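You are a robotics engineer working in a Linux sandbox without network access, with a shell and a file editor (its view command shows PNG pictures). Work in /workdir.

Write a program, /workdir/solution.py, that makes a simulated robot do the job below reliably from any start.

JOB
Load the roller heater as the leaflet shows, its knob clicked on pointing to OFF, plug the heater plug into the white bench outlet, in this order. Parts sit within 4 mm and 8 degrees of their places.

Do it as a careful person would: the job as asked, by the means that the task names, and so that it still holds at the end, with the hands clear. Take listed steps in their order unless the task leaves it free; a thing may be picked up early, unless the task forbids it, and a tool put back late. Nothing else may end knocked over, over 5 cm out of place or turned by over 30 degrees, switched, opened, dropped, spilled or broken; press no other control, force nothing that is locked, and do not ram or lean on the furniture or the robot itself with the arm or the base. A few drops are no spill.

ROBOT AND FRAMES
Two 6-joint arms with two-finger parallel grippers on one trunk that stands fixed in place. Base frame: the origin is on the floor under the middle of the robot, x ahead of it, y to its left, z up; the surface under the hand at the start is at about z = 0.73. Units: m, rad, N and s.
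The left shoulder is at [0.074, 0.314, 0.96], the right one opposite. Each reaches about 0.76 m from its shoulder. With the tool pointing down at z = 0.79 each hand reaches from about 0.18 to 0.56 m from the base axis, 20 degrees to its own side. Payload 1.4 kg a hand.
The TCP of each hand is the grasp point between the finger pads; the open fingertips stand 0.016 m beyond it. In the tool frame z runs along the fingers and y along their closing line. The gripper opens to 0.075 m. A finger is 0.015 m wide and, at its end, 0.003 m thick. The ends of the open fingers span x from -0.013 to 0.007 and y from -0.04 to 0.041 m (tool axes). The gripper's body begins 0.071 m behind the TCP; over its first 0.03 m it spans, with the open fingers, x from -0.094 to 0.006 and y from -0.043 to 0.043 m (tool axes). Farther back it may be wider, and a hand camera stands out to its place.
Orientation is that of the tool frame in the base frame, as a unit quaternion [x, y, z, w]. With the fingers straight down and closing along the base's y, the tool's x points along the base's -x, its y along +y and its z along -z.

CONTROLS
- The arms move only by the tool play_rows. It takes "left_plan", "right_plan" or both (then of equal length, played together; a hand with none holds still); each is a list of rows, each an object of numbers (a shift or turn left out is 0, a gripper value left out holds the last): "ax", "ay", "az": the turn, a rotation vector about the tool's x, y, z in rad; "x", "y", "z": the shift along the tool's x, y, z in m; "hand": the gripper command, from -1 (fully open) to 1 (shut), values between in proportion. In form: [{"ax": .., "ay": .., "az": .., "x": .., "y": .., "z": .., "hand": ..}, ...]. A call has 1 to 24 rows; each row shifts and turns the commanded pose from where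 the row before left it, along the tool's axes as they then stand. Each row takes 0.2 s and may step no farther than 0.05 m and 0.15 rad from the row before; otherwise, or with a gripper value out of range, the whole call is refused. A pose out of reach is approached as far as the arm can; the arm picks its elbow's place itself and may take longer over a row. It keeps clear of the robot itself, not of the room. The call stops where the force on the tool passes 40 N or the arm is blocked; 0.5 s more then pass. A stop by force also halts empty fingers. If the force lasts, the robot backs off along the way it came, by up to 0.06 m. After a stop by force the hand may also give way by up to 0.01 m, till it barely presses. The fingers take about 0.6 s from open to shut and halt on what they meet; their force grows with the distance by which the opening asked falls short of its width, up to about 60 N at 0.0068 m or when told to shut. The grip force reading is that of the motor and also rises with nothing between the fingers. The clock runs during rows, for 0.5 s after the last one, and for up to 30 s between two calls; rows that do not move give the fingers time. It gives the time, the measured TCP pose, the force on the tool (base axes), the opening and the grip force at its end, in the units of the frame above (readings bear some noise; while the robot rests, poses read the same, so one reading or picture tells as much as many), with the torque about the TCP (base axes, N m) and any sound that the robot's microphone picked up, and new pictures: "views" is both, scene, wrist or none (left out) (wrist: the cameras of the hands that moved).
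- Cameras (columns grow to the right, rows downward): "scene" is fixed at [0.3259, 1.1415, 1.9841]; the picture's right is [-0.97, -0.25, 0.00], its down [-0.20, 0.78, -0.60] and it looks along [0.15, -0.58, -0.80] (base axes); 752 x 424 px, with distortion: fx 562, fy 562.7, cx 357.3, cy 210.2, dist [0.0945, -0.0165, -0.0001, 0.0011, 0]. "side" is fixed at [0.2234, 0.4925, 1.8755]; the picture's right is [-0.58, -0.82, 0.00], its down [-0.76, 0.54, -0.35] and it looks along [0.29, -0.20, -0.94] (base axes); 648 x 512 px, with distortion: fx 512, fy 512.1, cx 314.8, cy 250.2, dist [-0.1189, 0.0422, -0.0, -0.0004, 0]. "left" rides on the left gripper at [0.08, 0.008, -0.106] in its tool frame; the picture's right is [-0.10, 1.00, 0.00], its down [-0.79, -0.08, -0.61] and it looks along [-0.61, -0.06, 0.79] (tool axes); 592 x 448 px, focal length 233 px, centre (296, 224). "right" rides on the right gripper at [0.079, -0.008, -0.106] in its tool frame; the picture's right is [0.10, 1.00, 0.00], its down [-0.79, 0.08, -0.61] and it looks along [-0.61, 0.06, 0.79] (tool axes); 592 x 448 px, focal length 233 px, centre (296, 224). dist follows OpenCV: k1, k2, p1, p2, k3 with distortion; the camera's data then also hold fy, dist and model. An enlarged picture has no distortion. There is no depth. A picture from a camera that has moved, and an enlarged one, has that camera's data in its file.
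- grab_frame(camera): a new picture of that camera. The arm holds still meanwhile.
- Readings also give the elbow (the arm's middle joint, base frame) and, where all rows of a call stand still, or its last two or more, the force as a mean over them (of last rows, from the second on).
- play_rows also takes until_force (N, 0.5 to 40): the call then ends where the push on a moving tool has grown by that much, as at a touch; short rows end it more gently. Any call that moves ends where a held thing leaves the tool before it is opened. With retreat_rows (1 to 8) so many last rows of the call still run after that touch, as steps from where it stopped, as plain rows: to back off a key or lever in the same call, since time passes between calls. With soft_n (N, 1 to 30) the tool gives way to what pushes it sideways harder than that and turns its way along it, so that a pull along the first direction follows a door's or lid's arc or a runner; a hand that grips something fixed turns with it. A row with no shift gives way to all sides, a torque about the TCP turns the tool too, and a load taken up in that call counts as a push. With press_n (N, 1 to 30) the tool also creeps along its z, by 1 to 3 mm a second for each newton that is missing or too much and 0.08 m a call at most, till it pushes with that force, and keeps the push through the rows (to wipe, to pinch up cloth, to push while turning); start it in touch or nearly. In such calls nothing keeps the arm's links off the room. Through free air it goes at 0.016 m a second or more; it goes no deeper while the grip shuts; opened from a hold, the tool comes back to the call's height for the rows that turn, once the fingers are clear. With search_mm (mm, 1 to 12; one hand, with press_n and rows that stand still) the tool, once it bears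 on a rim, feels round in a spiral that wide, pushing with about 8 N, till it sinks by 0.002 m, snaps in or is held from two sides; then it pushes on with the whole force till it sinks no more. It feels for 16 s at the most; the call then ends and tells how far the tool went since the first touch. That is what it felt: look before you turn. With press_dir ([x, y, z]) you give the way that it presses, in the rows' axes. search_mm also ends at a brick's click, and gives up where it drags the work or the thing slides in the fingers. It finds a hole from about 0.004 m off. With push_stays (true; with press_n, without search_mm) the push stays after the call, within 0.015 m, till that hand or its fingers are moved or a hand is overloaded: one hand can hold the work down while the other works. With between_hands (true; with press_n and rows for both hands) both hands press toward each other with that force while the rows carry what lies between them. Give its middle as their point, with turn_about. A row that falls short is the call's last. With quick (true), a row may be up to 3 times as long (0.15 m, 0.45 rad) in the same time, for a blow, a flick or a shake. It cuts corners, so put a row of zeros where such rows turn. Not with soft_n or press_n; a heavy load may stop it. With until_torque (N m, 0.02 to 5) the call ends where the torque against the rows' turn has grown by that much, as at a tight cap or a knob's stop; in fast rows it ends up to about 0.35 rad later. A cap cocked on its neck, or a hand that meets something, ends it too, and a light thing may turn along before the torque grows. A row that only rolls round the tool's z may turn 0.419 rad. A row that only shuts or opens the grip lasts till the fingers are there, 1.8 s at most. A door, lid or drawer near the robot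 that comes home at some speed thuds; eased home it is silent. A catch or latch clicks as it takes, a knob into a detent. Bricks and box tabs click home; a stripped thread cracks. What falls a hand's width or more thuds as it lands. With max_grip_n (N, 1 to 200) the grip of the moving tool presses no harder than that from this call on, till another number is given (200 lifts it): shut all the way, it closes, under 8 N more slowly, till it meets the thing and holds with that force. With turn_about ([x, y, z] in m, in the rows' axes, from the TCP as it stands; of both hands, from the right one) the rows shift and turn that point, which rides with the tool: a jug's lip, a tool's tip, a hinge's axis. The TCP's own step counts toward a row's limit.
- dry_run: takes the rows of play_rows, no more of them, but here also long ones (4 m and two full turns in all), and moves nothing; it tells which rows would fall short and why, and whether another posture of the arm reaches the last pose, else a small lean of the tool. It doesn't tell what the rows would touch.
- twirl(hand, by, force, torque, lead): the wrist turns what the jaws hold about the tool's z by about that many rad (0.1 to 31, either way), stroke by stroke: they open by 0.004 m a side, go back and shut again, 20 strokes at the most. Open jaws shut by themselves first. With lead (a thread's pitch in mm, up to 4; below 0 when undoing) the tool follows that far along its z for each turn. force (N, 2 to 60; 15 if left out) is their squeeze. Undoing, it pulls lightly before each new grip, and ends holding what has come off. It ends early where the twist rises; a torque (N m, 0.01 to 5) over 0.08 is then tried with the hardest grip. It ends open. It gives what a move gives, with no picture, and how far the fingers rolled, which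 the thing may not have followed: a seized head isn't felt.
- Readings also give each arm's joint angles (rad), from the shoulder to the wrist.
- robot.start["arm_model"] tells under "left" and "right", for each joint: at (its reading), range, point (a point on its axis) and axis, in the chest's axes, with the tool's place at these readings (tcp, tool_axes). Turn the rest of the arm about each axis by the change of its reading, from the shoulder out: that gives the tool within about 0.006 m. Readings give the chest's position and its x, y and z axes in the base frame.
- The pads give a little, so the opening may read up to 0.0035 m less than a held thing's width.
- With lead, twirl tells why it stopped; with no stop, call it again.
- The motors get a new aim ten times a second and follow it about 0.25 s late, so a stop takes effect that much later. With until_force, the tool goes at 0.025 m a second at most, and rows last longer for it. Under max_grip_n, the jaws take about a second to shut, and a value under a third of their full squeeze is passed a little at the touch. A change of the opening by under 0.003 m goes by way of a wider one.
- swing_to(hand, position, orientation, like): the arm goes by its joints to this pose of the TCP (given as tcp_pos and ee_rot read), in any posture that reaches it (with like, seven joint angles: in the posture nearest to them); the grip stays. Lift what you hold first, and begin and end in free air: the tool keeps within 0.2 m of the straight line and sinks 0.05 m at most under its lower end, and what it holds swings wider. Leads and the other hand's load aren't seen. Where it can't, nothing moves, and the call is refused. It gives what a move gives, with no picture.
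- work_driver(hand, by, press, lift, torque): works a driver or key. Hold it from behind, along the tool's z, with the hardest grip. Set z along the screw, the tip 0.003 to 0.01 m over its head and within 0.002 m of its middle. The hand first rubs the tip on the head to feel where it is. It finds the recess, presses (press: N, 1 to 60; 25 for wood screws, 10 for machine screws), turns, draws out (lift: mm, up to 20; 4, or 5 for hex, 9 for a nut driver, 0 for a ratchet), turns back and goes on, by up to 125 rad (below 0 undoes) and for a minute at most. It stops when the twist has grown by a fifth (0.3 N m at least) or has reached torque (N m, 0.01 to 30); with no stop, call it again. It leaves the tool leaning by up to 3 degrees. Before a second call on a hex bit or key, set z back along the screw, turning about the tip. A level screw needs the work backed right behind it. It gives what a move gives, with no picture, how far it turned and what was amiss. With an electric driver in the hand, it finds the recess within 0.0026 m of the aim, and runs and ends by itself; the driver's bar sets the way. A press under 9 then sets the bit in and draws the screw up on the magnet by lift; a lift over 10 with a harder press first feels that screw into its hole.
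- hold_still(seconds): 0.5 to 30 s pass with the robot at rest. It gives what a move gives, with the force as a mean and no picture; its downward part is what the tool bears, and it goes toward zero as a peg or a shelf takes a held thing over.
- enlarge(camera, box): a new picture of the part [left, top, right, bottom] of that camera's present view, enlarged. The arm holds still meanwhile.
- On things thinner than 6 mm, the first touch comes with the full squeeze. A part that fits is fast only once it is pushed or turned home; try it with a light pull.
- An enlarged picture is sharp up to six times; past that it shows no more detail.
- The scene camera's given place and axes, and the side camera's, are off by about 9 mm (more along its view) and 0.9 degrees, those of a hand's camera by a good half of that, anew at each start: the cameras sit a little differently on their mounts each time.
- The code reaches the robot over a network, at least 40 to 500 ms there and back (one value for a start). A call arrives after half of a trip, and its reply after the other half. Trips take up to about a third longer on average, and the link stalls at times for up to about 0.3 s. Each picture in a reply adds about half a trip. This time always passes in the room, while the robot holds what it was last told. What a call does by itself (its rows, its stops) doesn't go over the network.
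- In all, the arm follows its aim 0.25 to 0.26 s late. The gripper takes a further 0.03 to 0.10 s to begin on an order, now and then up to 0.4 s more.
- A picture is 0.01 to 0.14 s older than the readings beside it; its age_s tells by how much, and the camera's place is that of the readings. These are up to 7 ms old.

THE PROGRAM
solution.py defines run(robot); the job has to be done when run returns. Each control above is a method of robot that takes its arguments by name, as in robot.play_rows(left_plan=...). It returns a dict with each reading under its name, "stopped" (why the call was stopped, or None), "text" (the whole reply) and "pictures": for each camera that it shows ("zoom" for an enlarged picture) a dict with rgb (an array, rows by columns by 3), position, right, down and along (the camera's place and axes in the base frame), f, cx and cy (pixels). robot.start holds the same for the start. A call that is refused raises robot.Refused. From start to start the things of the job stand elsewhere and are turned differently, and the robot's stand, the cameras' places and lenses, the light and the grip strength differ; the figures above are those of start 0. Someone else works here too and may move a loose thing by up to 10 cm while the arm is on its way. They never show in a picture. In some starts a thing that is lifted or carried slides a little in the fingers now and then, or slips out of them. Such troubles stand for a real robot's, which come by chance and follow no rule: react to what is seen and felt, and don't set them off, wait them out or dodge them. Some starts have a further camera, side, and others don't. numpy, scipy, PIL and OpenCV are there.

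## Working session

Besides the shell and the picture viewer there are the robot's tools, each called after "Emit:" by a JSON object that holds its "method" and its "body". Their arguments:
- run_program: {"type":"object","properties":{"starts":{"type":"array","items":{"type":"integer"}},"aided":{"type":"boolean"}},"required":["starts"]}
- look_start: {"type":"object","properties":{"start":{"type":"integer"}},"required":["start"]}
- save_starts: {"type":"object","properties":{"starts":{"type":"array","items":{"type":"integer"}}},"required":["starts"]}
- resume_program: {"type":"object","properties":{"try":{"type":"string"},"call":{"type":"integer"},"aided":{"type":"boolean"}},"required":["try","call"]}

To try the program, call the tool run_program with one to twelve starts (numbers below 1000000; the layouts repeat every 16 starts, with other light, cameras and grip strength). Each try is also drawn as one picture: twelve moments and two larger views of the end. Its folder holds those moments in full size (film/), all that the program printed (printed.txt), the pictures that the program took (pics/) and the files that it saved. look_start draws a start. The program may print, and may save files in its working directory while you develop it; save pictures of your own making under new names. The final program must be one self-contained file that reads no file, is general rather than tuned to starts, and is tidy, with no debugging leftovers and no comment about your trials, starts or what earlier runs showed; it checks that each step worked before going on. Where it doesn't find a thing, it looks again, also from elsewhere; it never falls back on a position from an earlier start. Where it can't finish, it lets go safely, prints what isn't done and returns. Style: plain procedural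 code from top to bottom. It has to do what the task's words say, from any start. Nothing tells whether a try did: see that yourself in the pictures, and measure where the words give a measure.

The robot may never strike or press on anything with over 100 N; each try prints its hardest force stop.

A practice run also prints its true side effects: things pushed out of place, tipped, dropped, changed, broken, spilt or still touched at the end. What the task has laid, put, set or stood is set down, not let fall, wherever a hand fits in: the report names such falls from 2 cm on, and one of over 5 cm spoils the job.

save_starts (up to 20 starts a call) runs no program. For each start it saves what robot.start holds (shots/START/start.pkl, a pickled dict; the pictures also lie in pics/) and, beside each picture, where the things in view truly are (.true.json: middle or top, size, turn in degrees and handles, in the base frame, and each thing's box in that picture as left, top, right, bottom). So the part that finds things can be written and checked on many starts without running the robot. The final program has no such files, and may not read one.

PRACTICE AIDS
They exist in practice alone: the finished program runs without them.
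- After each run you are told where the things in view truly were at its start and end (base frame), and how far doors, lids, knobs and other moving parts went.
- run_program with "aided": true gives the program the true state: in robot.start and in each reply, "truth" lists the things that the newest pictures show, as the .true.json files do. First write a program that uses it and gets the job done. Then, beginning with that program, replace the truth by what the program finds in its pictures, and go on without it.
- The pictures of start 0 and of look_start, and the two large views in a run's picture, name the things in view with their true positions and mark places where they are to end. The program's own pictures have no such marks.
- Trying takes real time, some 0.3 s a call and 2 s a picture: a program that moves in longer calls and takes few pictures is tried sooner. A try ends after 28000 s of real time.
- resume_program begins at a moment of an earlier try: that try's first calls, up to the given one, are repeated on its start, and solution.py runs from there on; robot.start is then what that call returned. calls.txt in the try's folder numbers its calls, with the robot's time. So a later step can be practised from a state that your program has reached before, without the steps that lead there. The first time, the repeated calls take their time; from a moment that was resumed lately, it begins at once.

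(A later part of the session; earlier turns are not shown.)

```bash
cd /workdir && python summ.py 040 | head -100; cat build.py; wc -l src/*
```

```text
== runs/040_start402 ['1002.4', '#558', 'c35'] {'hover': (19, 0.86), 'load': (21, 0.75), 'heater': (33, 0.54), 'sits': (16, 0.7), 'over': (2, 0.74), 'outlet': (1, 0.86), 'plugged': (1, 0.72)} relays 2 feel 2
   225.5 #127 large: lower 0.0335 [-0.21 0.57 40.24 -3.01 -1.9 -0.54] [ 0.3 -0.4 0. ]
   490.6 #277 medium: load 0.9459 [ 1.22 -0.41 -4.04 6.51 45.77 -4.4 ] 29.2
   497.4 #281 medium: lower 0.0335 [ 5.33 1.07 48.86 1.47 -32.44 2.55] [ 0.3 -0.3 2.4]
   797.8 #453 knob: text: heard: snap
   797.8 #453 knob: pushed 7 [-0.08 0.37 -1.97 0.67 1.25 -4.74] [-3.8 1.8 4.3]
   979.2 #548 plug: pushed 6 [ 1.39 -0.65 9.01 -2.71 -29.64 -6.56] [ 6.8 -4.3 1.7]
   987.6 #550 plug: pushed 16 [ 2.96 0.23 -1.26 -3.58 -34.14 -5.37] [-4.8 3. 4.1]
   993.5 #555 plug: plugged 0.7241 0.161
== runs/040_start412 ['1001.0', '#546', 'c37'] {'hover': (19, 0.76), 'load': (21, 0.66), 'heater': (32, 0.63), 'sits': (16, 0.71), 'over': (2, 0.46), 'outlet': (2, 0.83), 'plugged': (1, 0.73)} relays 2 feel 3
   727.5 #410 knob: text: heard: snap
   727.5 #410 knob: pushed 7 [-0.53 -0.35 -1.58 2.46 -6.62 5.02] [ 2.9 -0.3 9. ]
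   915.0 #509 plug: load 0.8333 [ -5.34 -0.63 1.19 15.36 -6.71 -17.29] 26.9
   922.8 #514 plug: pushed 6 [ -1.11 -0.16 6.58 3.78 -17.37 0.6 ] [-1.2 0.1 4.3]
   930.4 #516 plug: pushed 16 [ -0.59 -0.41 6. -2.21 -44.92 2.26] [-2.7 2. 2. ]
   937.6 #518 plug: pushed 18 [ -0.89 -0.87 5.81 4.36 -52.45 1.04] [-1.4 1.3 1.2]
   945.7 #520 plug: pushed 22 [ -0.91 -0.63 5.06 12. -55.71 1.76] [-1.9 1.2 1.3]
   954.2 #522 plug: pushed 26 [ -1.67 -1.42 4.53 12.99 -63.08 3.05] [-1.3 2. 0.6]
   963.7 #524 plug: text: stopped in row 9 (left hand): the arm was blocked; the commanded pose is now the measured one
   963.7 #524 plug: pushed 30 [ -1.73 -1.43 3.88 11.83 -72.12 1.53] [-2.8 2. 2.6]
   978.8 #536 plug: pushed 6 [ 0.38 0.46 7.21 0.7 -3.7 2.54] [ 2.5 -3. 4.4]
   987.3 #538 plug: pushed 16 [ 0.62 -0.79 -1.5 4.85 -10.35 2.49] [-3.6 3.4 1.9]
   992.9 #543 plug: plugged 0.7326 0.1811
== runs/040_start414 ['1143.3', '#628', 'c45'] {'hover': (23, 0.27), 'load': (28, 0.62), 'heater': (37, 0.63), 'sits': (16, 0.68), 'over': (2, 0.69), 'outlet': (1, 0.85), 'plugged': (1, 0.64)} relays 4 feel 2
   146.2 #85 : search ['medium'] left (0.38, 0.08) 25
   163.6 #89 : relay -7.7756 left (array([0.44, 0.31, 0.73]), array([-0., -0., 1.]))
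   163.6 #89 medium: approach left medium [778.93 134.39 730. ] -7.7756 71.0121
   200.9 #102 medium: load 0.7907 [ 5.23 -9.12 -11.54 49.33 238.95 -145.51] 28.5
   200.9 #102 medium: tool_for -inf
   206.3 #105 medium: load 0.7907 [ -0.93 -0.12 4.35 1.87 -152.69 -6.32] 28.5
   221.0 #113 large: hover 0.2683 [ 9.31 14.87 -1.89]
   890.1 #495 knob: text: heard: snap
   890.1 #495 knob: pushed 7 [-0.46 -0.03 -1.47 0.57 2.64 -2.15] [-5.1 1.2 6.5]
   928.9 #516 pot: lower 0.001 [ 3.35 -0.11 13.64 6.24 -14.44 5.35] [-1.7 -0.3 5.5]
   964.7 #537 cover: text: stopped in row 17 (left hand): the held thing left the tool; the commanded pose is now the measured one
   964.7 #537 cover: lost left cover 0.0009 [0.56 0.56 0.88]
   964.7 #537 cover: search ['cover'] left [0.56 0.56] 0
   1119.8 #618 plug: pushed 6 [ 0.39 0.73 8.26 1.1 -2.66 -7.3 ] [-2. 0. 2.9]
   1128.2 #620 plug: pushed 16 [ 1.83 -0.4 -0.62 -4.36 -12.84 -10.81] [-1.4 1.4 3.1]
   1134.1 #625 plug: plugged 0.6395 0.1728
== runs/040_start416 ['897.3', '#503', 'c33'] {'hover': (18, 0.81), 'load': (19, 0.67), 'heater': (33, 0.0), 'sits': (16, 0.71), 'over': (2, 0.73), 'outlet': (1, 0.93), 'plugged': (1, 0.69)} relays 2 feel 2
   682.1 #393 knob: text: heard: snap
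   682.1 #393 knob: pushed 7 [-0.92 -0.69 -0.88 4.5 0.41 -7.98] [-1. 1.3 5.8]
   729.9 #420 pot: relay -5.6137 left (array([0.54, 0.56, 0.73]), array([-0., -0., 1.]))
   729.9 #420 cover: approach left cover [686.5 579.66 730. ] -5.2404 64.0063
   747.6 #429 cover: relay -5.7042 left (array([0.54, 0.56, 0.73]), array([-0., -0., 1.]))
   747.6 #429 cover: approach left cover [685.93 579.18 730. ] -5.3309 63.9187
   773.4 #444 cover: load 0.9091 [ 6.62 -0.38 3.26 0.91 -3.29 -2.13] 69.6
   773.4 #444 cover: heater 0.0 [0. 0. 0. 0. 0. 0.]
   874.9 #493 plug: pushed 6 [ 0.27 2.2 10.22 8.92 2.3 2.35] [-0.1 -0.9 4. ]
   883.0 #495 plug: pushed 16 [ 0.49 -0.73 -1.47 -1.07 -1.89 0.89] [0.9 0.7 1.8]
   888.9 #500 plug: plugged 0.686 0.1777
== runs/040_start425 ['898.7', '#530', 'c40'] {'hover': (19, 0.73), 'load': (20, 0.7), 'heater': (32, 0.62), 'sits': (16, 0.72), 'over': (2, 0.64), 'outlet': (1, 0.86), 'plugged': (1, 0.67)} relays 2 feel 2
   675.5 #407 knob: text: heard: snap
   675.5 #407 knob: pushed 7 [ 0.32 0.89 -2.39 10.07 -3.57 -1.32] [-1.4 0.9 7.6]
   878.1 #520 plug: pushed 6 [ 0.62 0.78 7. 4.24 0.91 -4.12] [-1.8 -0.5 4.6]
   885.6 #522 plug: pushed 16 [ 2.02 0.02 -0.8 7.41 3.58 -2.32] [-1.6 1.8 1.8]
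   890.8 #527 plug: plugged 0.6744 0.1892
== runs/040_start426 ['1038.6', '#583', 'c42'] {'hover': (21, 0.65), 'load': (22, 0.55), 'heater': (32, 0.64), 'sits': (16, 0.7), 'over': (2, 0.69), 'outlet': (1, 0.79), 'plugged': (1, 0.69)} relays 4 feel 6
   782.5 #445 knob: text: heard: snap
   782.5 #445 knob: pushed 7 [ 1.02 -0.12 -1.37 3.34 11.35 -2.93] [ 3.4 -0.5 3.5]
   824.7 #472 pot: relay -7.4472 left (array([0.51, 0.76, 0.73]), array([-0., -0., 1.]))
   824.7 #472 cover: approach left cover [579.15 778.17 730. ] -7.4472 67.8446
   1018.1 #574 plug: pushed 6 [0.42 0.84 8.71 7.53 1.48 4.41] [-2.5 -0.1 2.7]
   1026.3 #576 plug: pushed 16 [ 1.01 -1.34 -0.87 20.5 -11.21 -0.05] [-0.7 1.6 2.8]
   1031.9 #581 plug: plugged 0.686 0.1791
== runs/040_start429 ['819.2', '#495', 'c29'] {'hover': (17, 0.88), 'load': (18, 0.71), 'heater': (32, 0.65), 'sits': (16, 0.71), 'over': (2, 0.74), 'outlet': (1, 0.8), 'plugged': (1, 0.74)} relays 0 feel 2
   133.0 #85 : search ['small'] left (0.38, 0.08) 25
   557.6 #344 small: load 1.0 [ 0.28 0.32 -6.58 -8.03 32.73 5.16] 22.5
   578.8 #359 small: hover 0.9167 [-6.15 4.24 1.74]
   640.1 #394 knob: text: heard: snap
   640.1 #394 knob: pushed 7 [ 0.62 0.39 -1.63 10.79 -1.11 -1.83] [-1.5 -0.6 5.2]
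   799.0 #485 plug: pushed 6 [ 0.38 0.4 7.85 10.6 1.96 -0.59] [ 0.7 -1.2 2.9]
   806.8 #487 plug: pushed 16 [ 1.06 -1.31 -1.66 20.24 -0.68 -4.4 ] [-1.2 1.9 2.2]
   811.9 #492 plug: plugged 0.7442 0.1847
== runs/040_start431 ['914.0', '#558', 'c41'] {'hover': (19, 0.78), 'load': (22, 0.55), 'heater': (34, 0.64), 'sits': (16, 0.68), 'over': (2, 0.71), 'outlet': (1, 0.85), 'plugged': (1, 0.64)} relays 2 feel 9
   130.6 #85 : relay -3.0688 left (array([0.47, 0.38, 0.73]), array([-0., -0., 1.]))
   130.6 #85 medium: approach left medium [727.11 241.52 730. ] -3.0688 49.9252
   174.3 #99 medium: load 0.8811 [-4.12 0.13 -4.27 -1.28 10.11 1.57] 28.6
   324.4 #190 large: lower 0.0335 [-0.41 0.07 40.18 -0.51 -8.37 -0.51] [ 0. -0.2 -0.6]
   326.4 #191 large: lower -0.001 [-0.09 0.19 12.44 -0.48 -8.5 -0.51] [-3.2 -0.8 2.1]
   620.6 #390 small: load 0.9143 [-3.3 -0.23 -6.37 4.83 79.16 -3.45] 22.2
   626.9 #394 small: lower 0.0335 [ 8.32 2.67 49.68 7.33 -47.04 2.3 ] [-0.8 0.1 4.1]
   638.9 #403 small: lower -0.001 [-0.07 0.33 7.34 -0.63 -0.95 2.28] [-1.1 -0.9 3.1]
   688.0 #434 knob: text: heard: snap
   688.0 #434 knob: pushed 7 [ 0.54 0.55 -2. 2.66 2.14 -1.63] [ 0.8 -1.3 10.1]
   727.8 #460 pot: relay -7.2902 left (array([0.53, 0.68, 0.73]), array([-0., -0., 1.]))
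   727.8 #460 cover: approach left cover [695.74 705. 730. ] -7.2902 67.9176
   879.2 #544 plug: pushed 6 [-0.05 1.21 8.23 1.11 -4.82 0.97] [ 0.3 -0.7 4.3]
   886.4 #546 plug: pushed 16 [ 0.86 0.18 3.95 -4.89 -12.05 -1.8 ] [0. 0.4 1.7]
   893.2 #548 plug: pushed 18 [ 0.75 0.61 3.31 -5.5 -18.55 -1.49] [0.5 0.8 0.6]
   901.5 #550 plug: pushed 22 [ 1.04 0.26 -1.01 -5.38 -30.14 -0.42] [-0.4 1.3 -0.2]
   906.5 #555 plug: plugged 0.6437 0.1676
"""build.py EXPERIMENT.py [STATE.pkl]  -> solution.py for practice;  build.py final -> the clean program"""
import sys,glob,re,pickle,base64,zlib
src=''.join(open(f).read() for f in sorted(glob.glob('/workdir/src/*.py')))
if sys.argv[1]=='final':
    out=''.join(l for l in src.splitlines(True) if '#DBG' not in l).rstrip()+'\n'
else:
    out=src.replace('def run(robot):','def run_job(robot):')+open('/workdir/harness.py').read()
    if len(sys.argv)>2:
        d=pickle.load(open(sys.argv[2],'rb'));d={k:d[k] for k in('ARMS','WORLD','n')}
        out+='import base64,zlib\n_S=_pk.loads(zlib.decompress(base64.b64decode(%r)))\n'%base64.b64encode(zlib.compress(pickle.dumps(d)))
        out+='def restore():\n    ARMS.update(_S["ARMS"]);WORLD.update(_S["WORLD"]);_LOG["n"]=_S["n"]\n'
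    out+=open(sys.argv[1]).read()+'''
def run(robot):
    import traceback
    try: experiment(_Spy(robot))
    except Exception: note(traceback.format_exc()); print(traceback.format_exc()[-600:])
    note("end")
'''
compile(out,'solution.py','exec');open('/workdir/solution.py','w').write(out)
    96 src/10_base.py
   127 src/20_arm.py
   131 src/25_shapes.py
   319 src/30_vision.py
   280 src/35_move.py
   129 src/40_calib.py
   203 src/42_find.py
   124 src/44_things.py
   135 src/45_survey.py
   142 src/55_plan.py
   289 src/60_handle.py
   123 src/70_jobs.py
   144 src/80_plug.py
    32 src/90_run.py
  2274 total
```

```bash
cd /workdir && python build.py final && grep -n "note(\|dump(\|DBG\|open(" solution.py; wc solution.py; sed -n 1,680p solution.py
```

```text
  2224  14485 112579 solution.py
"""Load the roller heater as its leaflet shows and plug it into the bench outlet.

The arms' readings are several millimetres and degrees off, so both arms are first calibrated by looking at
the heater with their hand cameras. Everything else is found in hand-camera pictures too: first roughly, by
colour in a picture laid flat on a level plane, then exactly, by fitting the edges of a simple model.
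Poses are 4 x 4 matrices in the base frame; lengths are in metres and angles in radians.
"""
import cv2
import numpy as np
from scipy.spatial.transform import Rotation

AXES = np.eye(3)
UP = AXES[2]
DEGREE = np.pi / 180
BENCH_Z = 0.73

ARMS = {}     # per hand: commanded pose, latest readings, calibration and what it carries
WORLD = {}    # what has been found: the heater, the outlet and the loose things


# ---------------------------------------------------------------- geometry

def unit(v):
    v = np.asarray(v, float)
    return v / np.maximum(np.linalg.norm(v, axis=-1, keepdims=True), 1e-12)


def wrapped(angle):
    return (angle + np.pi) % (2 * np.pi) - np.pi


def pose_at(place=(0, 0, 0), turn=(0, 0, 0)):
    pose = np.eye(4)
    pose[:3, :3] = cv2.Rodrigues(np.array(turn, float))[0]
    pose[:3, 3] = place
    return pose


def inverse(pose):
    return np.linalg.inv(pose)


def carried(pose, points):
    """Points given in the frame of one or many poses, in the outer frame."""
    return np.asarray(points, float) @ np.swapaxes(pose[..., :3, :3], -1, -2) + (
        pose[..., None, :3, 3] if np.ndim(points) > 1 else pose[..., :3, 3])


def shifted(pose, shift):
    result = np.array(pose)
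    result[..., :3, 3] += shift
    return result


def nudged(pose, change):
    """The pose shifted by change[:3] and turned about its own origin by change[3:], in base axes."""
    result = pose_at(pose[:3, 3] + change[:3], change[3:])
    result[:3, :3] = result[:3, :3] @ pose[:3, :3]
    return result


def change_to(goal, pose):
    """The change that nudges pose to goal; works on many poses at once."""
    turn = goal[..., :3, :3] @ np.swapaxes(pose[..., :3, :3], -1, -2)
    return np.concatenate([goal[..., :3, 3] - pose[..., :3, 3], Rotation.from_matrix(turn).as_rotvec()], -1)


def yaw_of(pose):
    return np.arctan2(pose[1, 0], pose[0, 0])


def upright(pose):
    return pose[2, 2] > 0.9


def tool_pose(place, heading, pitch, roll=0.0):
    """Fingers down, leaning by pitch toward heading; the hand camera then stands on the far side from it."""
    angles = np.stack(np.broadcast_arrays(heading, np.pi - np.asarray(pitch), roll), -1)
    pose = np.zeros(angles.shape[:-1] + (4, 4))
    pose[..., :3, :3] = Rotation.from_euler("ZYZ", angles).as_matrix()
    pose[..., :3, 3] = place
    pose[..., 3, 3] = 1
    return pose


def combinations(*choices):
    return [grid.ravel() for grid in np.meshgrid(*choices, indexing="ij")]


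def straight(start, goal, step=0.03, turn_step=0.1):
    """Poses along the straight way to goal, without the start."""
    change = change_to(goal, start)
    count = int(np.ceil(max(np.linalg.norm(change[:3]) / step, np.linalg.norm(change[3:]) / turn_step, 1e-3)))
    return np.array([nudged(start, change * (k + 1) / count) for k in range(count)])


# ---------------------------------------------------------------- the arms' kinematics

SHOULDER = {"left": np.array([0.06, 0.3, 0.96]), "right": np.array([0.06, -0.3, 0.96])}
SHOULDER_OUT, UPPER_ARM, FOREARM, FOREARM_BEND, WRIST_LINK = 0.02, 0.264, 0.25224, 0.2402, 0.074
STRAIGHT_ELBOW = np.pi - FOREARM_BEND
TOOL_LENGTH, TOOL_SIDE = 0.1663, 0.044
JOINT_LOW = np.array([-1.45, -1.40, 0.25, -1.45, -1.45, -1.96])
JOINT_HIGH = np.array([1.45, 1.95, 2.75, 1.45, 1.45, 1.96])
STIFFNESS = np.array([78, 78, 78, 9.5, 9.5, 9.5])
WRIST_BEND = 0.2    # how far a wrist joint may be commanded past where it is held
LINK_WEIGHTS = np.array([11.8, 9.8, 4.4, 3.9, 6.9])
COVER_WEIGHT = 1.4    # newtons; the other things are too light to bend the arm


def chain(hand, joints):
    """The tool's pose and the torque of gravity about each joint, for one or many sets of joint angles."""
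    swing, lift, elbow, nod, side, roll = (joints[..., k, None] for k in range(6))
    out = np.cos(swing) * [1, 0, 0] + np.sin(swing) * [0, 1, 0]
    across = np.cos(swing) * [0, 1, 0] - np.sin(swing) * [1, 0, 0]
    fore = elbow - lift - np.pi / 2
    wrist = np.cos(fore - nod) * out + np.sin(fore - nod) * UP
    normal = np.sin(fore - nod) * out - np.cos(fore - nod) * UP
    z = np.cos(side) * wrist + np.sin(side) * across
    sideways = np.cos(side) * across - np.sin(side) * wrist
    x = np.cos(roll) * normal + np.sin(roll) * sideways
    y = np.cos(roll) * sideways - np.sin(roll) * normal
    at_lift = SHOULDER[hand] + SHOULDER_OUT * out
    at_elbow = at_lift + UPPER_ARM * (np.sin(lift) * out + np.cos(lift) * UP)
    at_nod = at_elbow + FOREARM * (np.cos(fore + FOREARM_BEND) * out + np.sin(fore + FOREARM_BEND) * UP)
    at_side = at_nod + WRIST_LINK * wrist
    tcp = at_side + TOOL_LENGTH * z + TOOL_SIDE * x
    pose = np.zeros(joints.shape[:-1] + (4, 4))
    pose[..., :3, :] = np.stack([x, y, z, tcp], -1)
    pose[..., 3, 3] = 1
    centres = [(at_lift + at_elbow) / 2, (at_elbow + at_nod) / 2, (at_nod + at_side) / 2, at_side + 0.04 * z,
               at_side + 0.07 * z]
    hinges = [(at_lift, across), (at_elbow, -across), (at_nod, across), (at_side, -normal), (at_side, z)]
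    torques = np.zeros(joints.shape)
    for k, (place, axis) in enumerate(hinges):
        lever = sum(weight * (centre - place) for weight, centre in zip(LINK_WEIGHTS[k:], centres[k:]))
        torques[..., k + 1] = lever[..., 0] * axis[..., 1] - lever[..., 1] * axis[..., 0]
    return pose, torques


def joints_for(hand, pose):
    """Joint angles for one or many tool poses; beyond reach, those of the stretched arm."""
    x, z = pose[..., :3, 0], pose[..., :3, 2]
    wrist = pose[..., :3, 3] - TOOL_LENGTH * z - TOOL_SIDE * x - SHOULDER[hand]
    swing = np.arctan2(wrist[..., 1], wrist[..., 0])
    x_out, z_out = (v[..., 0] * np.cos(swing) + v[..., 1] * np.sin(swing) for v in (x, z))
    x_across, z_across = (v[..., 1] * np.cos(swing) - v[..., 0] * np.sin(swing) for v in (x, z))
    side = np.arcsin(np.clip(z_across, -1, 1))
    slope = np.arctan2(z[..., 2], z_out)
    roll = np.arctan2(x_across / np.maximum(np.cos(side), 1e-6), x_out * np.sin(slope) - x[..., 2] * np.cos(slope))
    out = np.hypot(wrist[..., 0], wrist[..., 1]) - SHOULDER_OUT - WRIST_LINK * np.cos(slope)
    height = wrist[..., 2] - WRIST_LINK * np.sin(slope)
    span = np.clip(np.hypot(out, height), 0.02, UPPER_ARM + FOREARM - 1e-9)
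    lift = np.pi / 2 - np.arctan2(height, out) - np.arccos(
        (UPPER_ARM ** 2 + span ** 2 - FOREARM ** 2) / (2 * UPPER_ARM * span))
    elbow = np.arccos((UPPER_ARM ** 2 + FOREARM ** 2 - span ** 2) / (2 * UPPER_ARM * FOREARM)) - FOREARM_BEND
    return np.stack([swing, lift, elbow, wrapped(elbow - lift - np.pi / 2 - slope), side, roll], -1)


def joint_errors(hand, joints, errors):
    """True less read joint angles: a fixed offset and a sag under the arm's own weight."""
    return errors[:6] + errors[6:12] * chain(hand, joints)[1]


def trunk_pose(errors):
    """How the trunk truly stands: a little lower than read, and leaning."""
    chest = pose_at(SHOULDER["left"][2] * UP)
    return nudged(chest, np.r_[0, 0, errors[18:21], 0]) @ inverse(chest)


def true_pose(hand, read, errors=None):
    errors = ARMS[hand]["errors"] if errors is None else errors
    joints = joints_for(hand, read)
    return trunk_pose(errors) @ chain(hand, joints + joint_errors(hand, joints, errors))[0]


def true_joints(hand, pose):
    return joints_for(hand, inverse(trunk_pose(ARMS[hand]["errors"])) @ pose)


def read_joints(hand, pose):
    """What the joints read when the tool truly has this pose."""
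    joints = true_joints(hand, pose)
    return joints - joint_errors(hand, joints, ARMS[hand]["errors"])


def joint_room(hand, pose):
    """How far the joint nearest to its limit is from it; below zero out of reach or too near the robot's body."""
    joints = read_joints(hand, pose)
    camera = carried(chain(hand, joints)[0], ARMS[hand]["mount"][:3, 3])
    room = np.minimum(np.minimum(joints - JOINT_LOW, JOINT_HIGH - joints).min(-1),
                      15 * (camera[..., 0] - np.where(camera[..., 2] < 0.88, 0.194, 0.162)))
    return np.where(true_joints(hand, pose)[..., 2] > STRAIGHT_ELBOW - 0.01, -1.0, room)


def bends_at(hand, joints, offset):
    """How far each soft joint gives way to one newton along each axis, at a place that rides with the tool."""
    places = (chain(hand, joints[..., None, :] + np.vstack([np.zeros(6), 1e-6 * np.eye(6)]))[0] @ offset)[..., :3, 3]
    return (places[..., 1:, :] - places[..., :1, :]) / 1e-6 / STIFFNESS[:, None]


def weight_in(hand):
    load = ARMS[hand]["load"]
    return COVER_WEIGHT if load is not None and load["kind"] == "cover" else 0.0


def command_for(hand, pose):
    """The command that brings the tool truly to one or many poses, with the load that it carries."""
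    joints = read_joints(hand, pose)
    if weight_in(hand):
        joints = joints + weight_in(hand) * bends_at(hand, joints, ARMS[hand]["load"]["offset"])[..., 2]
    return chain(hand, joints)[0]


def tool_of(hand):
    """The tool's true pose now."""
    return true_pose(hand, ARMS[hand]["read"])


def azimuth(hand, place):
    return np.arctan2(place[1] - SHOULDER[hand][1], place[0] - SHOULDER[hand][0])


# ---------------------------------------------------------------- shapes

# Sections of a finger: height along the tool's z, the x of its back edge, its thickness.
FINGER = [(0.016, -0.005, 0.003), (-0.003, -0.018, 0.005), (-0.058, -0.07, 0.026)]
FINGERTIP = (0.005, 0.0016, 0.016)

# The heater's frame: on the bench under the middle of the dark plate, x to the back row, y away from the knob.
PLATE_X, PLATE_Y, PLATE_Z = 0.0799, 0.1109, 0.04
BODY_X, BODY_Y, BODY_Z, BAND_Z = 0.092, (-0.188, 0.122), 0.0362, 0.0216
WELL, WELL_RADIUS = (0.045, -0.151), 0.0205
SHAFT, SHAFT_TOP = (-0.045, -0.151), 0.048
PEG_TOP = 0.0895
LEAFLET = (0.08, 0.23, 0, BENCH_Z + 0.3, (0.29, 0.2))    # the room that is kept free for its stand
ROWS = {"large": {"x": 0.049, "count": 4, "pitch": 0.055, "peg": 0.0115, "tip": 0.0089},
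        "medium": {"x": -0.005, "count": 4, "pitch": 0.055, "peg": 0.0085, "tip": 0.006},
        "small": {"x": -0.052, "count": 5, "pitch": 0.043, "peg": 0.006, "tip": 0.0035}}
PEGS = [(kind, row["x"], (k - (row["count"] - 1) / 2) * row["pitch"])
        for kind, row in ROWS.items() for k in range(row["count"])]
# Where the foot of each part comes to rest, and how far above that it first meets the heater.
SEAT_Z = {"large": 0.042, "medium": 0.042, "small": 0.042, "knob": BODY_Z, "pot": BAND_Z, "cover": BODY_Z}
ENTRY = {"large": 0.0475, "medium": 0.0475, "small": 0.0475, "knob": 0.01, "pot": 0.015, "cover": 0.068,
         "plug": 0.021}


def heater_edges(eye):
    plate = rectangle(-PLATE_X, PLATE_X, -PLATE_Y, PLATE_Y, PLATE_Z, 0.006, (24, 16), 1)
    plate[facing(plate, eye), 2] = BODY_Z
    body = rectangle(-BODY_X, BODY_X, *BODY_Y, BODY_Z, 0.015, (28, 16), -1)
    body[facing(body, eye), 2] = BAND_Z
    rows = [plate, body, ring([*WELL, BODY_Z], WELL_RADIUS, 16, 1)]
    for kind, x, y in PEGS:
        rows += [flanks(x, y, ROWS[kind]["peg"], PLATE_Z + 0.012, PEG_TOP - 0.008, eye, 4),
                 ring([x, y, PEG_TOP], ROWS[kind]["tip"], 10)]
    rows = np.vstack(rows)
    pegs = [(x, y, ROWS[kind]["peg"], PLATE_Z, PEG_TOP) for kind, x, y in PEGS]
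    return rows[~behind_posts(rows[:, :3], eye, pegs)]


# Round things, each in a frame at the middle of its foot: radius and height.
ROUND = {"large": (0.0187, 0.062), "medium": (0.0148, 0.062), "small": (0.0118, 0.062),
         "pot": (0.02, 0.044), "knob": (0.015, 0.018)}
POINTER, POINTER_WIDE, POINTER_Z = (0.0018, 0.0141), 0.00174, 0.01845


def round_edges(kind, eye):
    radius, height = ROUND[kind]
    top, foot = ring([0, 0, height - 0.0007], radius - 0.0001, 28), ring([0, 0, 0.0003], radius - 0.0001, 28)
    rows = [top[facing(top, eye) == (eye[2] < height)], foot[facing(foot, eye) == (eye[2] > 0)]]
    if kind in ROWS:
        rows += [flanks(0, 0, radius - 0.00122, 0.008, height - 0.008, eye, 12)]
        rows += [flanks(0, 0, radius, z + 0.001, z + 0.003, eye, 2) for z in (0, height - 0.004)]
        if eye[2] > height + 0.35 * np.hypot(eye[0], eye[1]):
            rows.append(ring([0, 0, height], 0.004, 10, -1))
    else:
        rows.append(flanks(0, 0, radius, 0.002, height - 0.002, eye, 8))
        if eye[2] > height + 0.01:
            rows.append(ring([0, 0, height], 0.0166, 32, -1) if kind == "pot" else
                        rectangle(*POINTER, -POINTER_WIDE, POINTER_WIDE, POINTER_Z, 0.0005, (2, 10), -1))
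    return np.vstack(rows)


# The cover's frame is at the middle of its foot, with y along the handle: half sizes of the box and the handle.
COVER, HANDLE = (0.0851, 0.1164, 0.039), (0.0077, 0.0348, 0.0097)
HANDLE_Z = 0.0884


def handle_edges(eye):
    """The handle's outline, about its own middle."""
    return box_outline((0, 0, 0), HANDLE, 0.0037, eye, (4, 14, 6), -1)


def cover_edges(eye):
    """The whole cover's outline, about the middle of the handle."""
    box = box_outline((0, 0, COVER[2] - HANDLE_Z), COVER, 0.006, eye, (16, 20, 8), -1)
    return np.vstack([box[~behind_box(box, eye, (0, 0, 0), HANDLE)], handle_edges(eye)])


# The frames of the outlet and the plug meet when it is plugged in: z out of the outlet, x toward the round pin.
OUTLET_Z, OUTLET_PLATE, OUTLET_BASE, OUTLET_RING = 0.036, 0.04, 0.06, 0.025
ROUND_PIN, BLADES = (0.0079, 0.0), [(-0.004, -0.00635), (-0.004, 0.00635)]
PLUG = (0.0138, 0.0128, 0.01485)    # half sizes of the body
PIN_LENGTH, BLADE_LENGTH = 0.021, 0.0162


def outlet_edges(eye):
    return np.vstack([ring([0, 0, 0], OUTLET_RING, 32, 1), ring([*ROUND_PIN, 0], 0.0028, 12, 1),
                      box_outline((0, 0, -0.004), (OUTLET_PLATE, OUTLET_PLATE, 0.004), 0.002, eye, (10, 10, 1))] +
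                     [rectangle(x - 0.0038, x + 0.0038, y - 0.0013, y + 0.0013, 0, 0.0002, (1, 5), 1)
                      for x, y in BLADES])


def plug_body_edges(eye):
    return box_outline((0, 0, PLUG[2]), PLUG, 0.0035, eye, (10, 10, 10), 1)


def behind_plug(rows, eye):
    return behind_box(rows, eye, (0, 0, PLUG[2]), PLUG)


def filled_outlet_edges(eye):
    rows = np.vstack([outlet_edges(eye), ring([0, 0, 0], OUTLET_RING, 31, 1)])
    return rows[~behind_plug(rows, eye) & (np.hypot(rows[:, 0], rows[:, 1]) > PLUG[0])]


def plug_edges(eye):
    pins = np.vstack([flanks(*ROUND_PIN, 0.00235, 0.002 - PIN_LENGTH, -0.001, eye, 8)] +
                     [box_outline((*blade, -BLADE_LENGTH / 2), (0.0032, 0.0007, BLADE_LENGTH / 2), 0.0002, eye, (2, 0, 4))
                      for blade in BLADES])
    return np.vstack([plug_body_edges(eye), pins[~behind_plug(pins, eye)]])


LEAN = 9 * DEGREE    # a round thing that is let go leaning so far rights itself
< truncated lines 337-393 >

def view_from(hand, picture, read, gap):
    """A hand camera's picture with the camera's true pose, and the hand masked off."""
    tool = true_pose(hand, read)
    view = {"hand": hand, "read": read, "tool": tool, "f": picture["f"],
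            "centre": np.array([picture["cx"], picture["cy"]]) - 0.5,
            "pose": tool @ camera_mount(hand, ARMS[hand]["errors"]),
            "image": cv2.GaussianBlur(picture["rgb"].astype(np.float32), (0, 0), 0.7),
            "mask": np.pad(np.zeros(np.array(picture["rgb"].shape[:2]) - 6, np.uint8), 3, constant_values=255)}
    mask_hand(view, tool, gap)
    return view


def camera_mount(hand, errors):
    return ARMS[hand]["mount"] @ pose_at(errors[12:15], errors[15:18])


def given_pose(picture):
    axes = Rotation.from_matrix(np.transpose([picture["right"], picture["down"], picture["along"]]))
    return pose_at(picture["position"], axes.as_rotvec())


def look(robot, hand, around=None, radius=0.06):
    """A new picture of the hand's camera with the arm at rest, enlarged on a place if one is given."""
    arm = ARMS[hand]
    take_readings(robot.hold_still(seconds=0.6))
    whole, box = np.array(arm["picture size"]), None
    if around is not None:
        local = carried(inverse(tool_of(hand) @ camera_mount(hand, arm["errors"])), around)
        depth = max(local[2], 0.03)
        zoom = min(whole[1] / (2 * arm["f"] * radius / depth), 6)
        size = np.round(whole / zoom)
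        corner = np.round(np.clip(local[:2] / depth * arm["f"] + (whole - size) / 2, 0, whole - size))
        box = [int(v) for v in (*corner, *(corner + size))] if zoom > 1.15 else None
    for _ in range(3):
        reply = robot.enlarge(camera=hand, box=box) if box else robot.grab_frame(camera=hand)
        picture = reply["pictures"]["zoom" if box else hand]
        crept = np.linalg.norm(picture["position"] - (arm["raw"] @ arm["mount"])[:3, 3])
        if crept < 0.003:
            break
        take_readings(robot.hold_still(seconds=0.5))
    return view_from(hand, picture, arm["read"], arm["gap"])


def recalibrated(view):
    """An earlier picture with the camera's pose by the present calibration."""
    tool = true_pose(view["hand"], view["read"])
    return dict(view, tool=tool, pose=tool @ camera_mount(view["hand"], ARMS[view["hand"]]["errors"]))


def level_grid(low, high, z, cell):
    """Points of a level plane, in rows along x and columns along y."""
    xs, ys = np.arange(low[0], high[0], cell), np.arange(low[1], high[1], cell)
    return np.stack(np.broadcast_arrays(xs[:, None], ys[None, :], z), -1)


def laid_flat(view, grid):
    """The picture's colours at the points of a grid, and where the grid is in sight."""
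    pixels = project(view, grid)
    return sample(view["image"], pixels), sample(view["mask"], pixels, outside=255) == 0


def disc(radius, cell, hole=-1.0):
    """A filter that averages over a disc or a ring."""
    span = np.arange(-int(radius / cell) - 1, int(radius / cell) + 2) * cell
    distance = np.hypot(span[:, None], span[None, :])
    weights = np.clip((radius - distance) / cell + 0.5, 0, 1) * np.clip((distance - hole) / cell + 0.5, 0, 1)
    return (weights / weights.sum()).astype(np.float32)


def averaged(image, kernel):
    return cv2.filter2D(image.astype(np.float32), -1, kernel, borderType=cv2.BORDER_CONSTANT)


def peaks(score, least, apart):
    """Cells of the highest scores, at least so many cells apart, best first."""
    score = np.array(score, np.float32)
    found = []
    while score.max() > least and len(found) < 30:
        cell = np.unravel_index(score.argmax(), score.shape)
        found.append(cell)
        cv2.circle(score, (int(cell[1]), int(cell[0])), int(apart), -1e9, -1)
    return found


# ---------------------------------------------------------------- fitting a model's edges to pictures
# A model is a function of the eye's place that gives the edges seen from there, one row for each sample:
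# point, direction along the edge, outward direction, and +1 if it is brighter outside, -1 if darker, else 0.

def edges(points, along, outward, contrast=0):
    points = np.atleast_2d(points)
    return np.hstack([points, np.broadcast_to(along, points.shape), np.broadcast_to(outward, points.shape),
                      np.full((len(points), 1), contrast)])


def line(start, end, outward, count, contrast=0):
    start, end = np.array(start, float), np.array(end, float)
    points = start + (end - start) * ((np.arange(count) + 0.5) / count)[:, None]
    return edges(points, unit(end - start), np.array(outward, float), contrast)


def ring(centre, radius, count, contrast=0):
    angles = (np.arange(count) + 0.5) * 2 * np.pi / count
    outward = np.stack([np.cos(angles), np.sin(angles), 0 * angles], 1)
    return edges(centre + radius * outward, outward[:, [1, 0, 2]] * [-1, 1, 0], outward, contrast)


def rectangle(x0, x1, y0, y1, z, corner, counts, contrast=0):
    return np.vstack([line([x, y0 + corner, z], [x, y1 - corner, z], [sign, 0, 0], counts[0], contrast)
                      for x, sign in ((x0, -1), (x1, 1))] +
                     [line([x0 + corner, y, z], [x1 - corner, y, z], [0, sign, 0], counts[1], contrast)
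                      for y, sign in ((y0, -1), (y1, 1))])


def flanks(x, y, radius, z0, z1, eye, count, contrast=0):
    """The two outlines of an upright cylinder."""
    toward = np.arctan2(eye[1] - y, eye[0] - x)
    spread = np.arccos(min(radius / max(np.hypot(eye[0] - x, eye[1] - y), 1e-6), 1))
    sides = [np.array([np.cos(angle), np.sin(angle), 0]) for angle in (toward - spread, toward + spread)]
    return np.vstack([line(radius * side + [x, y, z0], radius * side + [x, y, z1], side, count, contrast)
                      for side in sides])


def box_outline(centre, half, rounding, eye, count, contrast=0):
    """The outline of a box with rounded edges."""
    inner, rows = np.array(half) - rounding, [np.zeros((0, 10))]
    for along, a, b in ((0, 1, 2), (1, 2, 0), (2, 0, 1)):
        for signs in ((-1, -1), (-1, 1), (1, -1), (1, 1)):
            middle = np.array(centre, float)
            middle[[a, b]] += inner[[a, b]] * signs
            sight = eye - middle
            spread = np.arccos(min(rounding / max(np.hypot(sight[a], sight[b]), 1e-6), 1))
            for angle in np.arctan2(sight[b], sight[a]) + np.array([-spread, spread]):
                if np.cos(angle) * signs[0] > 0 and np.sin(angle) * signs[1] > 0:
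                    outward, end = np.cos(angle) * AXES[a] + np.sin(angle) * AXES[b], inner[along] * AXES[along]
                    start = middle + rounding * outward
                    rows.append(line(start - end, start + end, outward, count[along], contrast))
    return np.vstack(rows)


def facing(rows, eye):
    return ((eye - rows[:, :3]) * rows[:, 6:9]).sum(1) > 0


def behind_box(rows, eye, centre, half):
    sight = np.linspace(0.0005, 0.15, 100)[:, None, None] * unit(eye - rows[:, :3]) + rows[:, :3]
    return (np.abs(sight - centre) < half).all(2).any(0)


def behind_posts(points, eye, posts):
    """Which points are hidden by upright cylinders (x, y, radius, foot, top) that they are no part of."""
    if len(posts) == 0:
        return np.zeros(len(points), bool)
    x, y, radius, foot, top = np.asarray(posts, float).T
    dx, dy, dz = (eye - points).T[:, :, None]
    px, py, pz = points[:, 0, None] - x, points[:, 1, None] - y, points[:, 2, None]
    a, b, squared = dx * dx + dy * dy + 1e-12, px * dx + py * dy, px * px + py * py
    root = np.sqrt(np.maximum(b * b - a * (squared - (radius + 0.0005) ** 2), 0))
    dz = np.where(np.abs(dz) < 1e-6, 1e-6, dz)
    at_foot, at_top = (foot - pz) / dz, (top + 0.0005 - pz) / dz
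    enters = np.maximum(np.maximum((-b - root) / a, np.minimum(at_foot, at_top)), 0)
    leaves = np.minimum(np.minimum((-b + root) / a, np.maximum(at_foot, at_top)), 1)
    own = (squared < (radius + 0.0015) ** 2) & (pz > foot - 0.001) & (pz < top + 0.001)
    own &= (squared > (radius - 0.0015) ** 2) | (pz > top - 0.001)
    return ((leaves > enters) & ~own).any(1)


def edges_in(view, model, pose, posts=()):
    """A model's visible edges: their rows, pixels and outward normals in the picture."""
    eye = view["pose"][:3, 3]
    rows = model(carried(inverse(pose), eye))
    points = carried(pose, rows[:, :3])
    seen = in_sight(view, points) & ~behind_posts(points, eye, posts)
    rows, points = rows[seen], points[seen]
    pixels = project(view, points)
    along, outward = (project(view, points + 1e-4 * rows[:, k:k + 3] @ pose[:3, :3].T) - pixels for k in (3, 6))
    normals = unit(along[:, ::-1] * [-1, 1])
    return rows, pixels, normals * np.where((outward * normals).sum(1) < 0, -1, 1)[:, None]


def nearest_edges(view, pixels, normals, contrast, reach):
    """Along each normal: how many pixels away the best edge within reach lies, and its strength."""
    steps = np.arange(-int(2 * reach) - 3, int(2 * reach) + 4) / 2
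    across = pixels[:, None] + normals[:, None] * steps[None, :, None]
    along = normals[:, None, ::-1] * [-1, 1]
    colours = sum(sample(view["image"], across + k * along) for k in (-1.2, 0, 1.2)) / 3
    slope, steps = (colours[:, 3:] - colours[:, :-3]) / 1.5, (steps[3:] + steps[:-3]) / 2
    strength = np.where(contrast[:, None] * slope.sum(2) < 0, 0, np.linalg.norm(slope, axis=2) / 3 ** 0.5)
    peak = (strength[:, 1:-1] >= strength[:, 2:]) & (strength[:, 1:-1] > strength[:, :-2])
    nearness = np.exp(-0.5 * (steps[1:-1] / (0.7 * reach)) ** 2)
    best = (np.sqrt(np.minimum(strength[:, 1:-1], 40)) * peak * nearness).argmax(1) + 1
    row = np.arange(len(pixels))
    before, top, after = (strength[row, best + k] for k in (-1, 0, 1))
    fraction = np.clip(0.5 * (before - after) / np.minimum(before - 2 * top + after, -1e-6), -1, 1)
    return steps[best] + fraction / 2, top * peak[row, best - 1]


def fit_edges(views, model, pose, spread, reaches=(8, 5, 3, 2, 1.5), posts=(), axes=AXES, faint=2.0):
    """Move a model, by about spread at most along and about the axes, till its edges lie on those in the pictures.

    Gives the pose, the share of the visible edges that were met, and the information matrix of the pose.
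    """
    weight = np.kron(np.eye(2), axes) / np.asarray(spread, float)
    start, prior = pose, weight @ weight.T
    for reach in reaches:
        matches = []
        for view in views:
            rows, pixels, normals = edges_in(view, model, pose, posts)
            if len(rows) >= 6:
                away, strength = nearest_edges(view, pixels, normals, rows[:, 9], reach)
                matches.append((view, rows[:, :3], pixels + normals * away[:, None], normals,
                                np.clip((strength - faint) / (3 * faint), 0, 1)))
        if not matches:
            return start, 0.0, prior
        trust = np.concatenate([match[4] for match in matches])
        for sharpness in (2.5, 3.0, 3.5, 4.0):
            slopes, misses = [], []
            for view, local, targets, normals, _ in matches:
                points = carried(pose, local)
                pixels = project(view, points)
                camera = view["pose"][:3, :3]
                depth = (points - view["pose"][:3, 3]) @ camera[:, 2]
                slope = np.c_[normals * view["f"], -((pixels - view["centre"]) * normals).sum(1)] @ camera.T
                slope /= depth[:, None]
                slopes.append(np.hstack([slope, np.cross(points - pose[:3, 3], slope)]))
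                misses.append(((targets - pixels) * normals).sum(1))
            slopes, misses = np.vstack(slopes), np.concatenate(misses)
            scale = max(0.5, reach / sharpness)
            weights = trust / (1 + (misses / scale) ** 2) ** 2 / (2 * scale) ** 2
            information = slopes.T @ (slopes * weights[:, None]) + prior
            pose = nudged(pose, np.linalg.solve(information,
                                                slopes.T @ (weights * misses) - prior @ change_to(pose, start)))
    return pose, float(((np.abs(misses) < 0.8) & (trust > 0)).mean()), information


def best_fit(fits):
    return max(fits, key=lambda fit: fit[1])


def fit_or_seek(view, model, pose, spread, search, posts, axes=AXES, enough=0.75):
    """Fit a model that should be off by search at most; if that goes badly, seek it three times as far off."""
    widest = max(search * view["f"] / np.linalg.norm(pose[:3, 3] - view["pose"][:3, 3]), 3)
    reaches = np.geomspace(widest, 1.5, 2 + int(np.log(widest / 1.5) / 0.45))
    fitted, share, _ = fit_edges([view], model, pose, spread, reaches, posts, axes)
    if share < enough:
        shift = (swung_onto_edges(view, model, pose, 2 * int(1.5 * widest), posts=posts) - pose)[:3, 3]
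        second, second_share, _ = fit_edges([view], model, shifted(pose, shift), spread, reaches, posts, axes)
        if second_share > share:
            return second, second_share
    return fitted, share


def swung_onto_edges(view, model, pose, span, rolls=(0.0,), posts=()):
    """Coarse search: swing the model about the camera, by up to span pixels, onto the picture's edges."""
    soft = cv2.GaussianBlur(view["image"], (0, 0), 1.4)
    gradient = np.dstack([cv2.Sobel(soft, cv2.CV_32F, 1, 0), cv2.Sobel(soft, cv2.CV_32F, 0, 1)]) / 24
    gradient = np.pad(gradient, ((span, span), (span, span), (0, 0)))
    steps = np.arange(0, 2 * span + 1, 2)
    eye = pose_at(view["pose"][:3, 3])
    best, best_score = pose, -1
    for roll in rolls:
        rolled = eye @ pose_at(turn=roll * unit(pose[:3, 3] - eye[:3, 3])) @ inverse(eye) @ pose
        rows, pixels, normals = edges_in(view, model, rolled, posts)
        if len(rows) < 6:
            continue
        score = np.zeros((len(steps), len(steps)))
        for (column, row), (nx, ny), contrast in zip(np.round(pixels).astype(int), normals, rows[:, 9]):
            patch = gradient[row:row + 2 * span + 1:2, column:column + 2 * span + 1:2]
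            across, along = patch[..., :3] * nx + patch[..., 3:] * ny, patch[..., 3:] * nx - patch[..., :3] * ny
            strength = np.maximum((np.abs(across) - np.abs(along)).sum(2), 0)
            score += strength / (strength + 6) * (contrast * across.sum(2) >= 0) / len(rows)
        if score.max() > best_score:
            row, column = np.unravel_index(score.argmax(), score.shape)
            middle = pixels.mean(0)
            swing = np.cross(ray(view, middle), ray(view, middle + steps[[column, row]] - span))
            best, best_score = eye @ pose_at(turn=swing) @ inverse(eye) @ rolled, score.max()
    return best


# ---------------------------------------------------------------- moving

OPEN_GAP = 0.075
SWING_PLAY = 0.0018    # backlash of the first joint, which no weight takes up
EVERYWHERE = (0.6, 0.3, 0, 0.5, 0.9, 0)    # the ground plan of an obstacle that covers all within reach
UNEXPLORED = [(*EVERYWHERE, BENCH_Z + 0.105)]    # as high as anything on the bench
```

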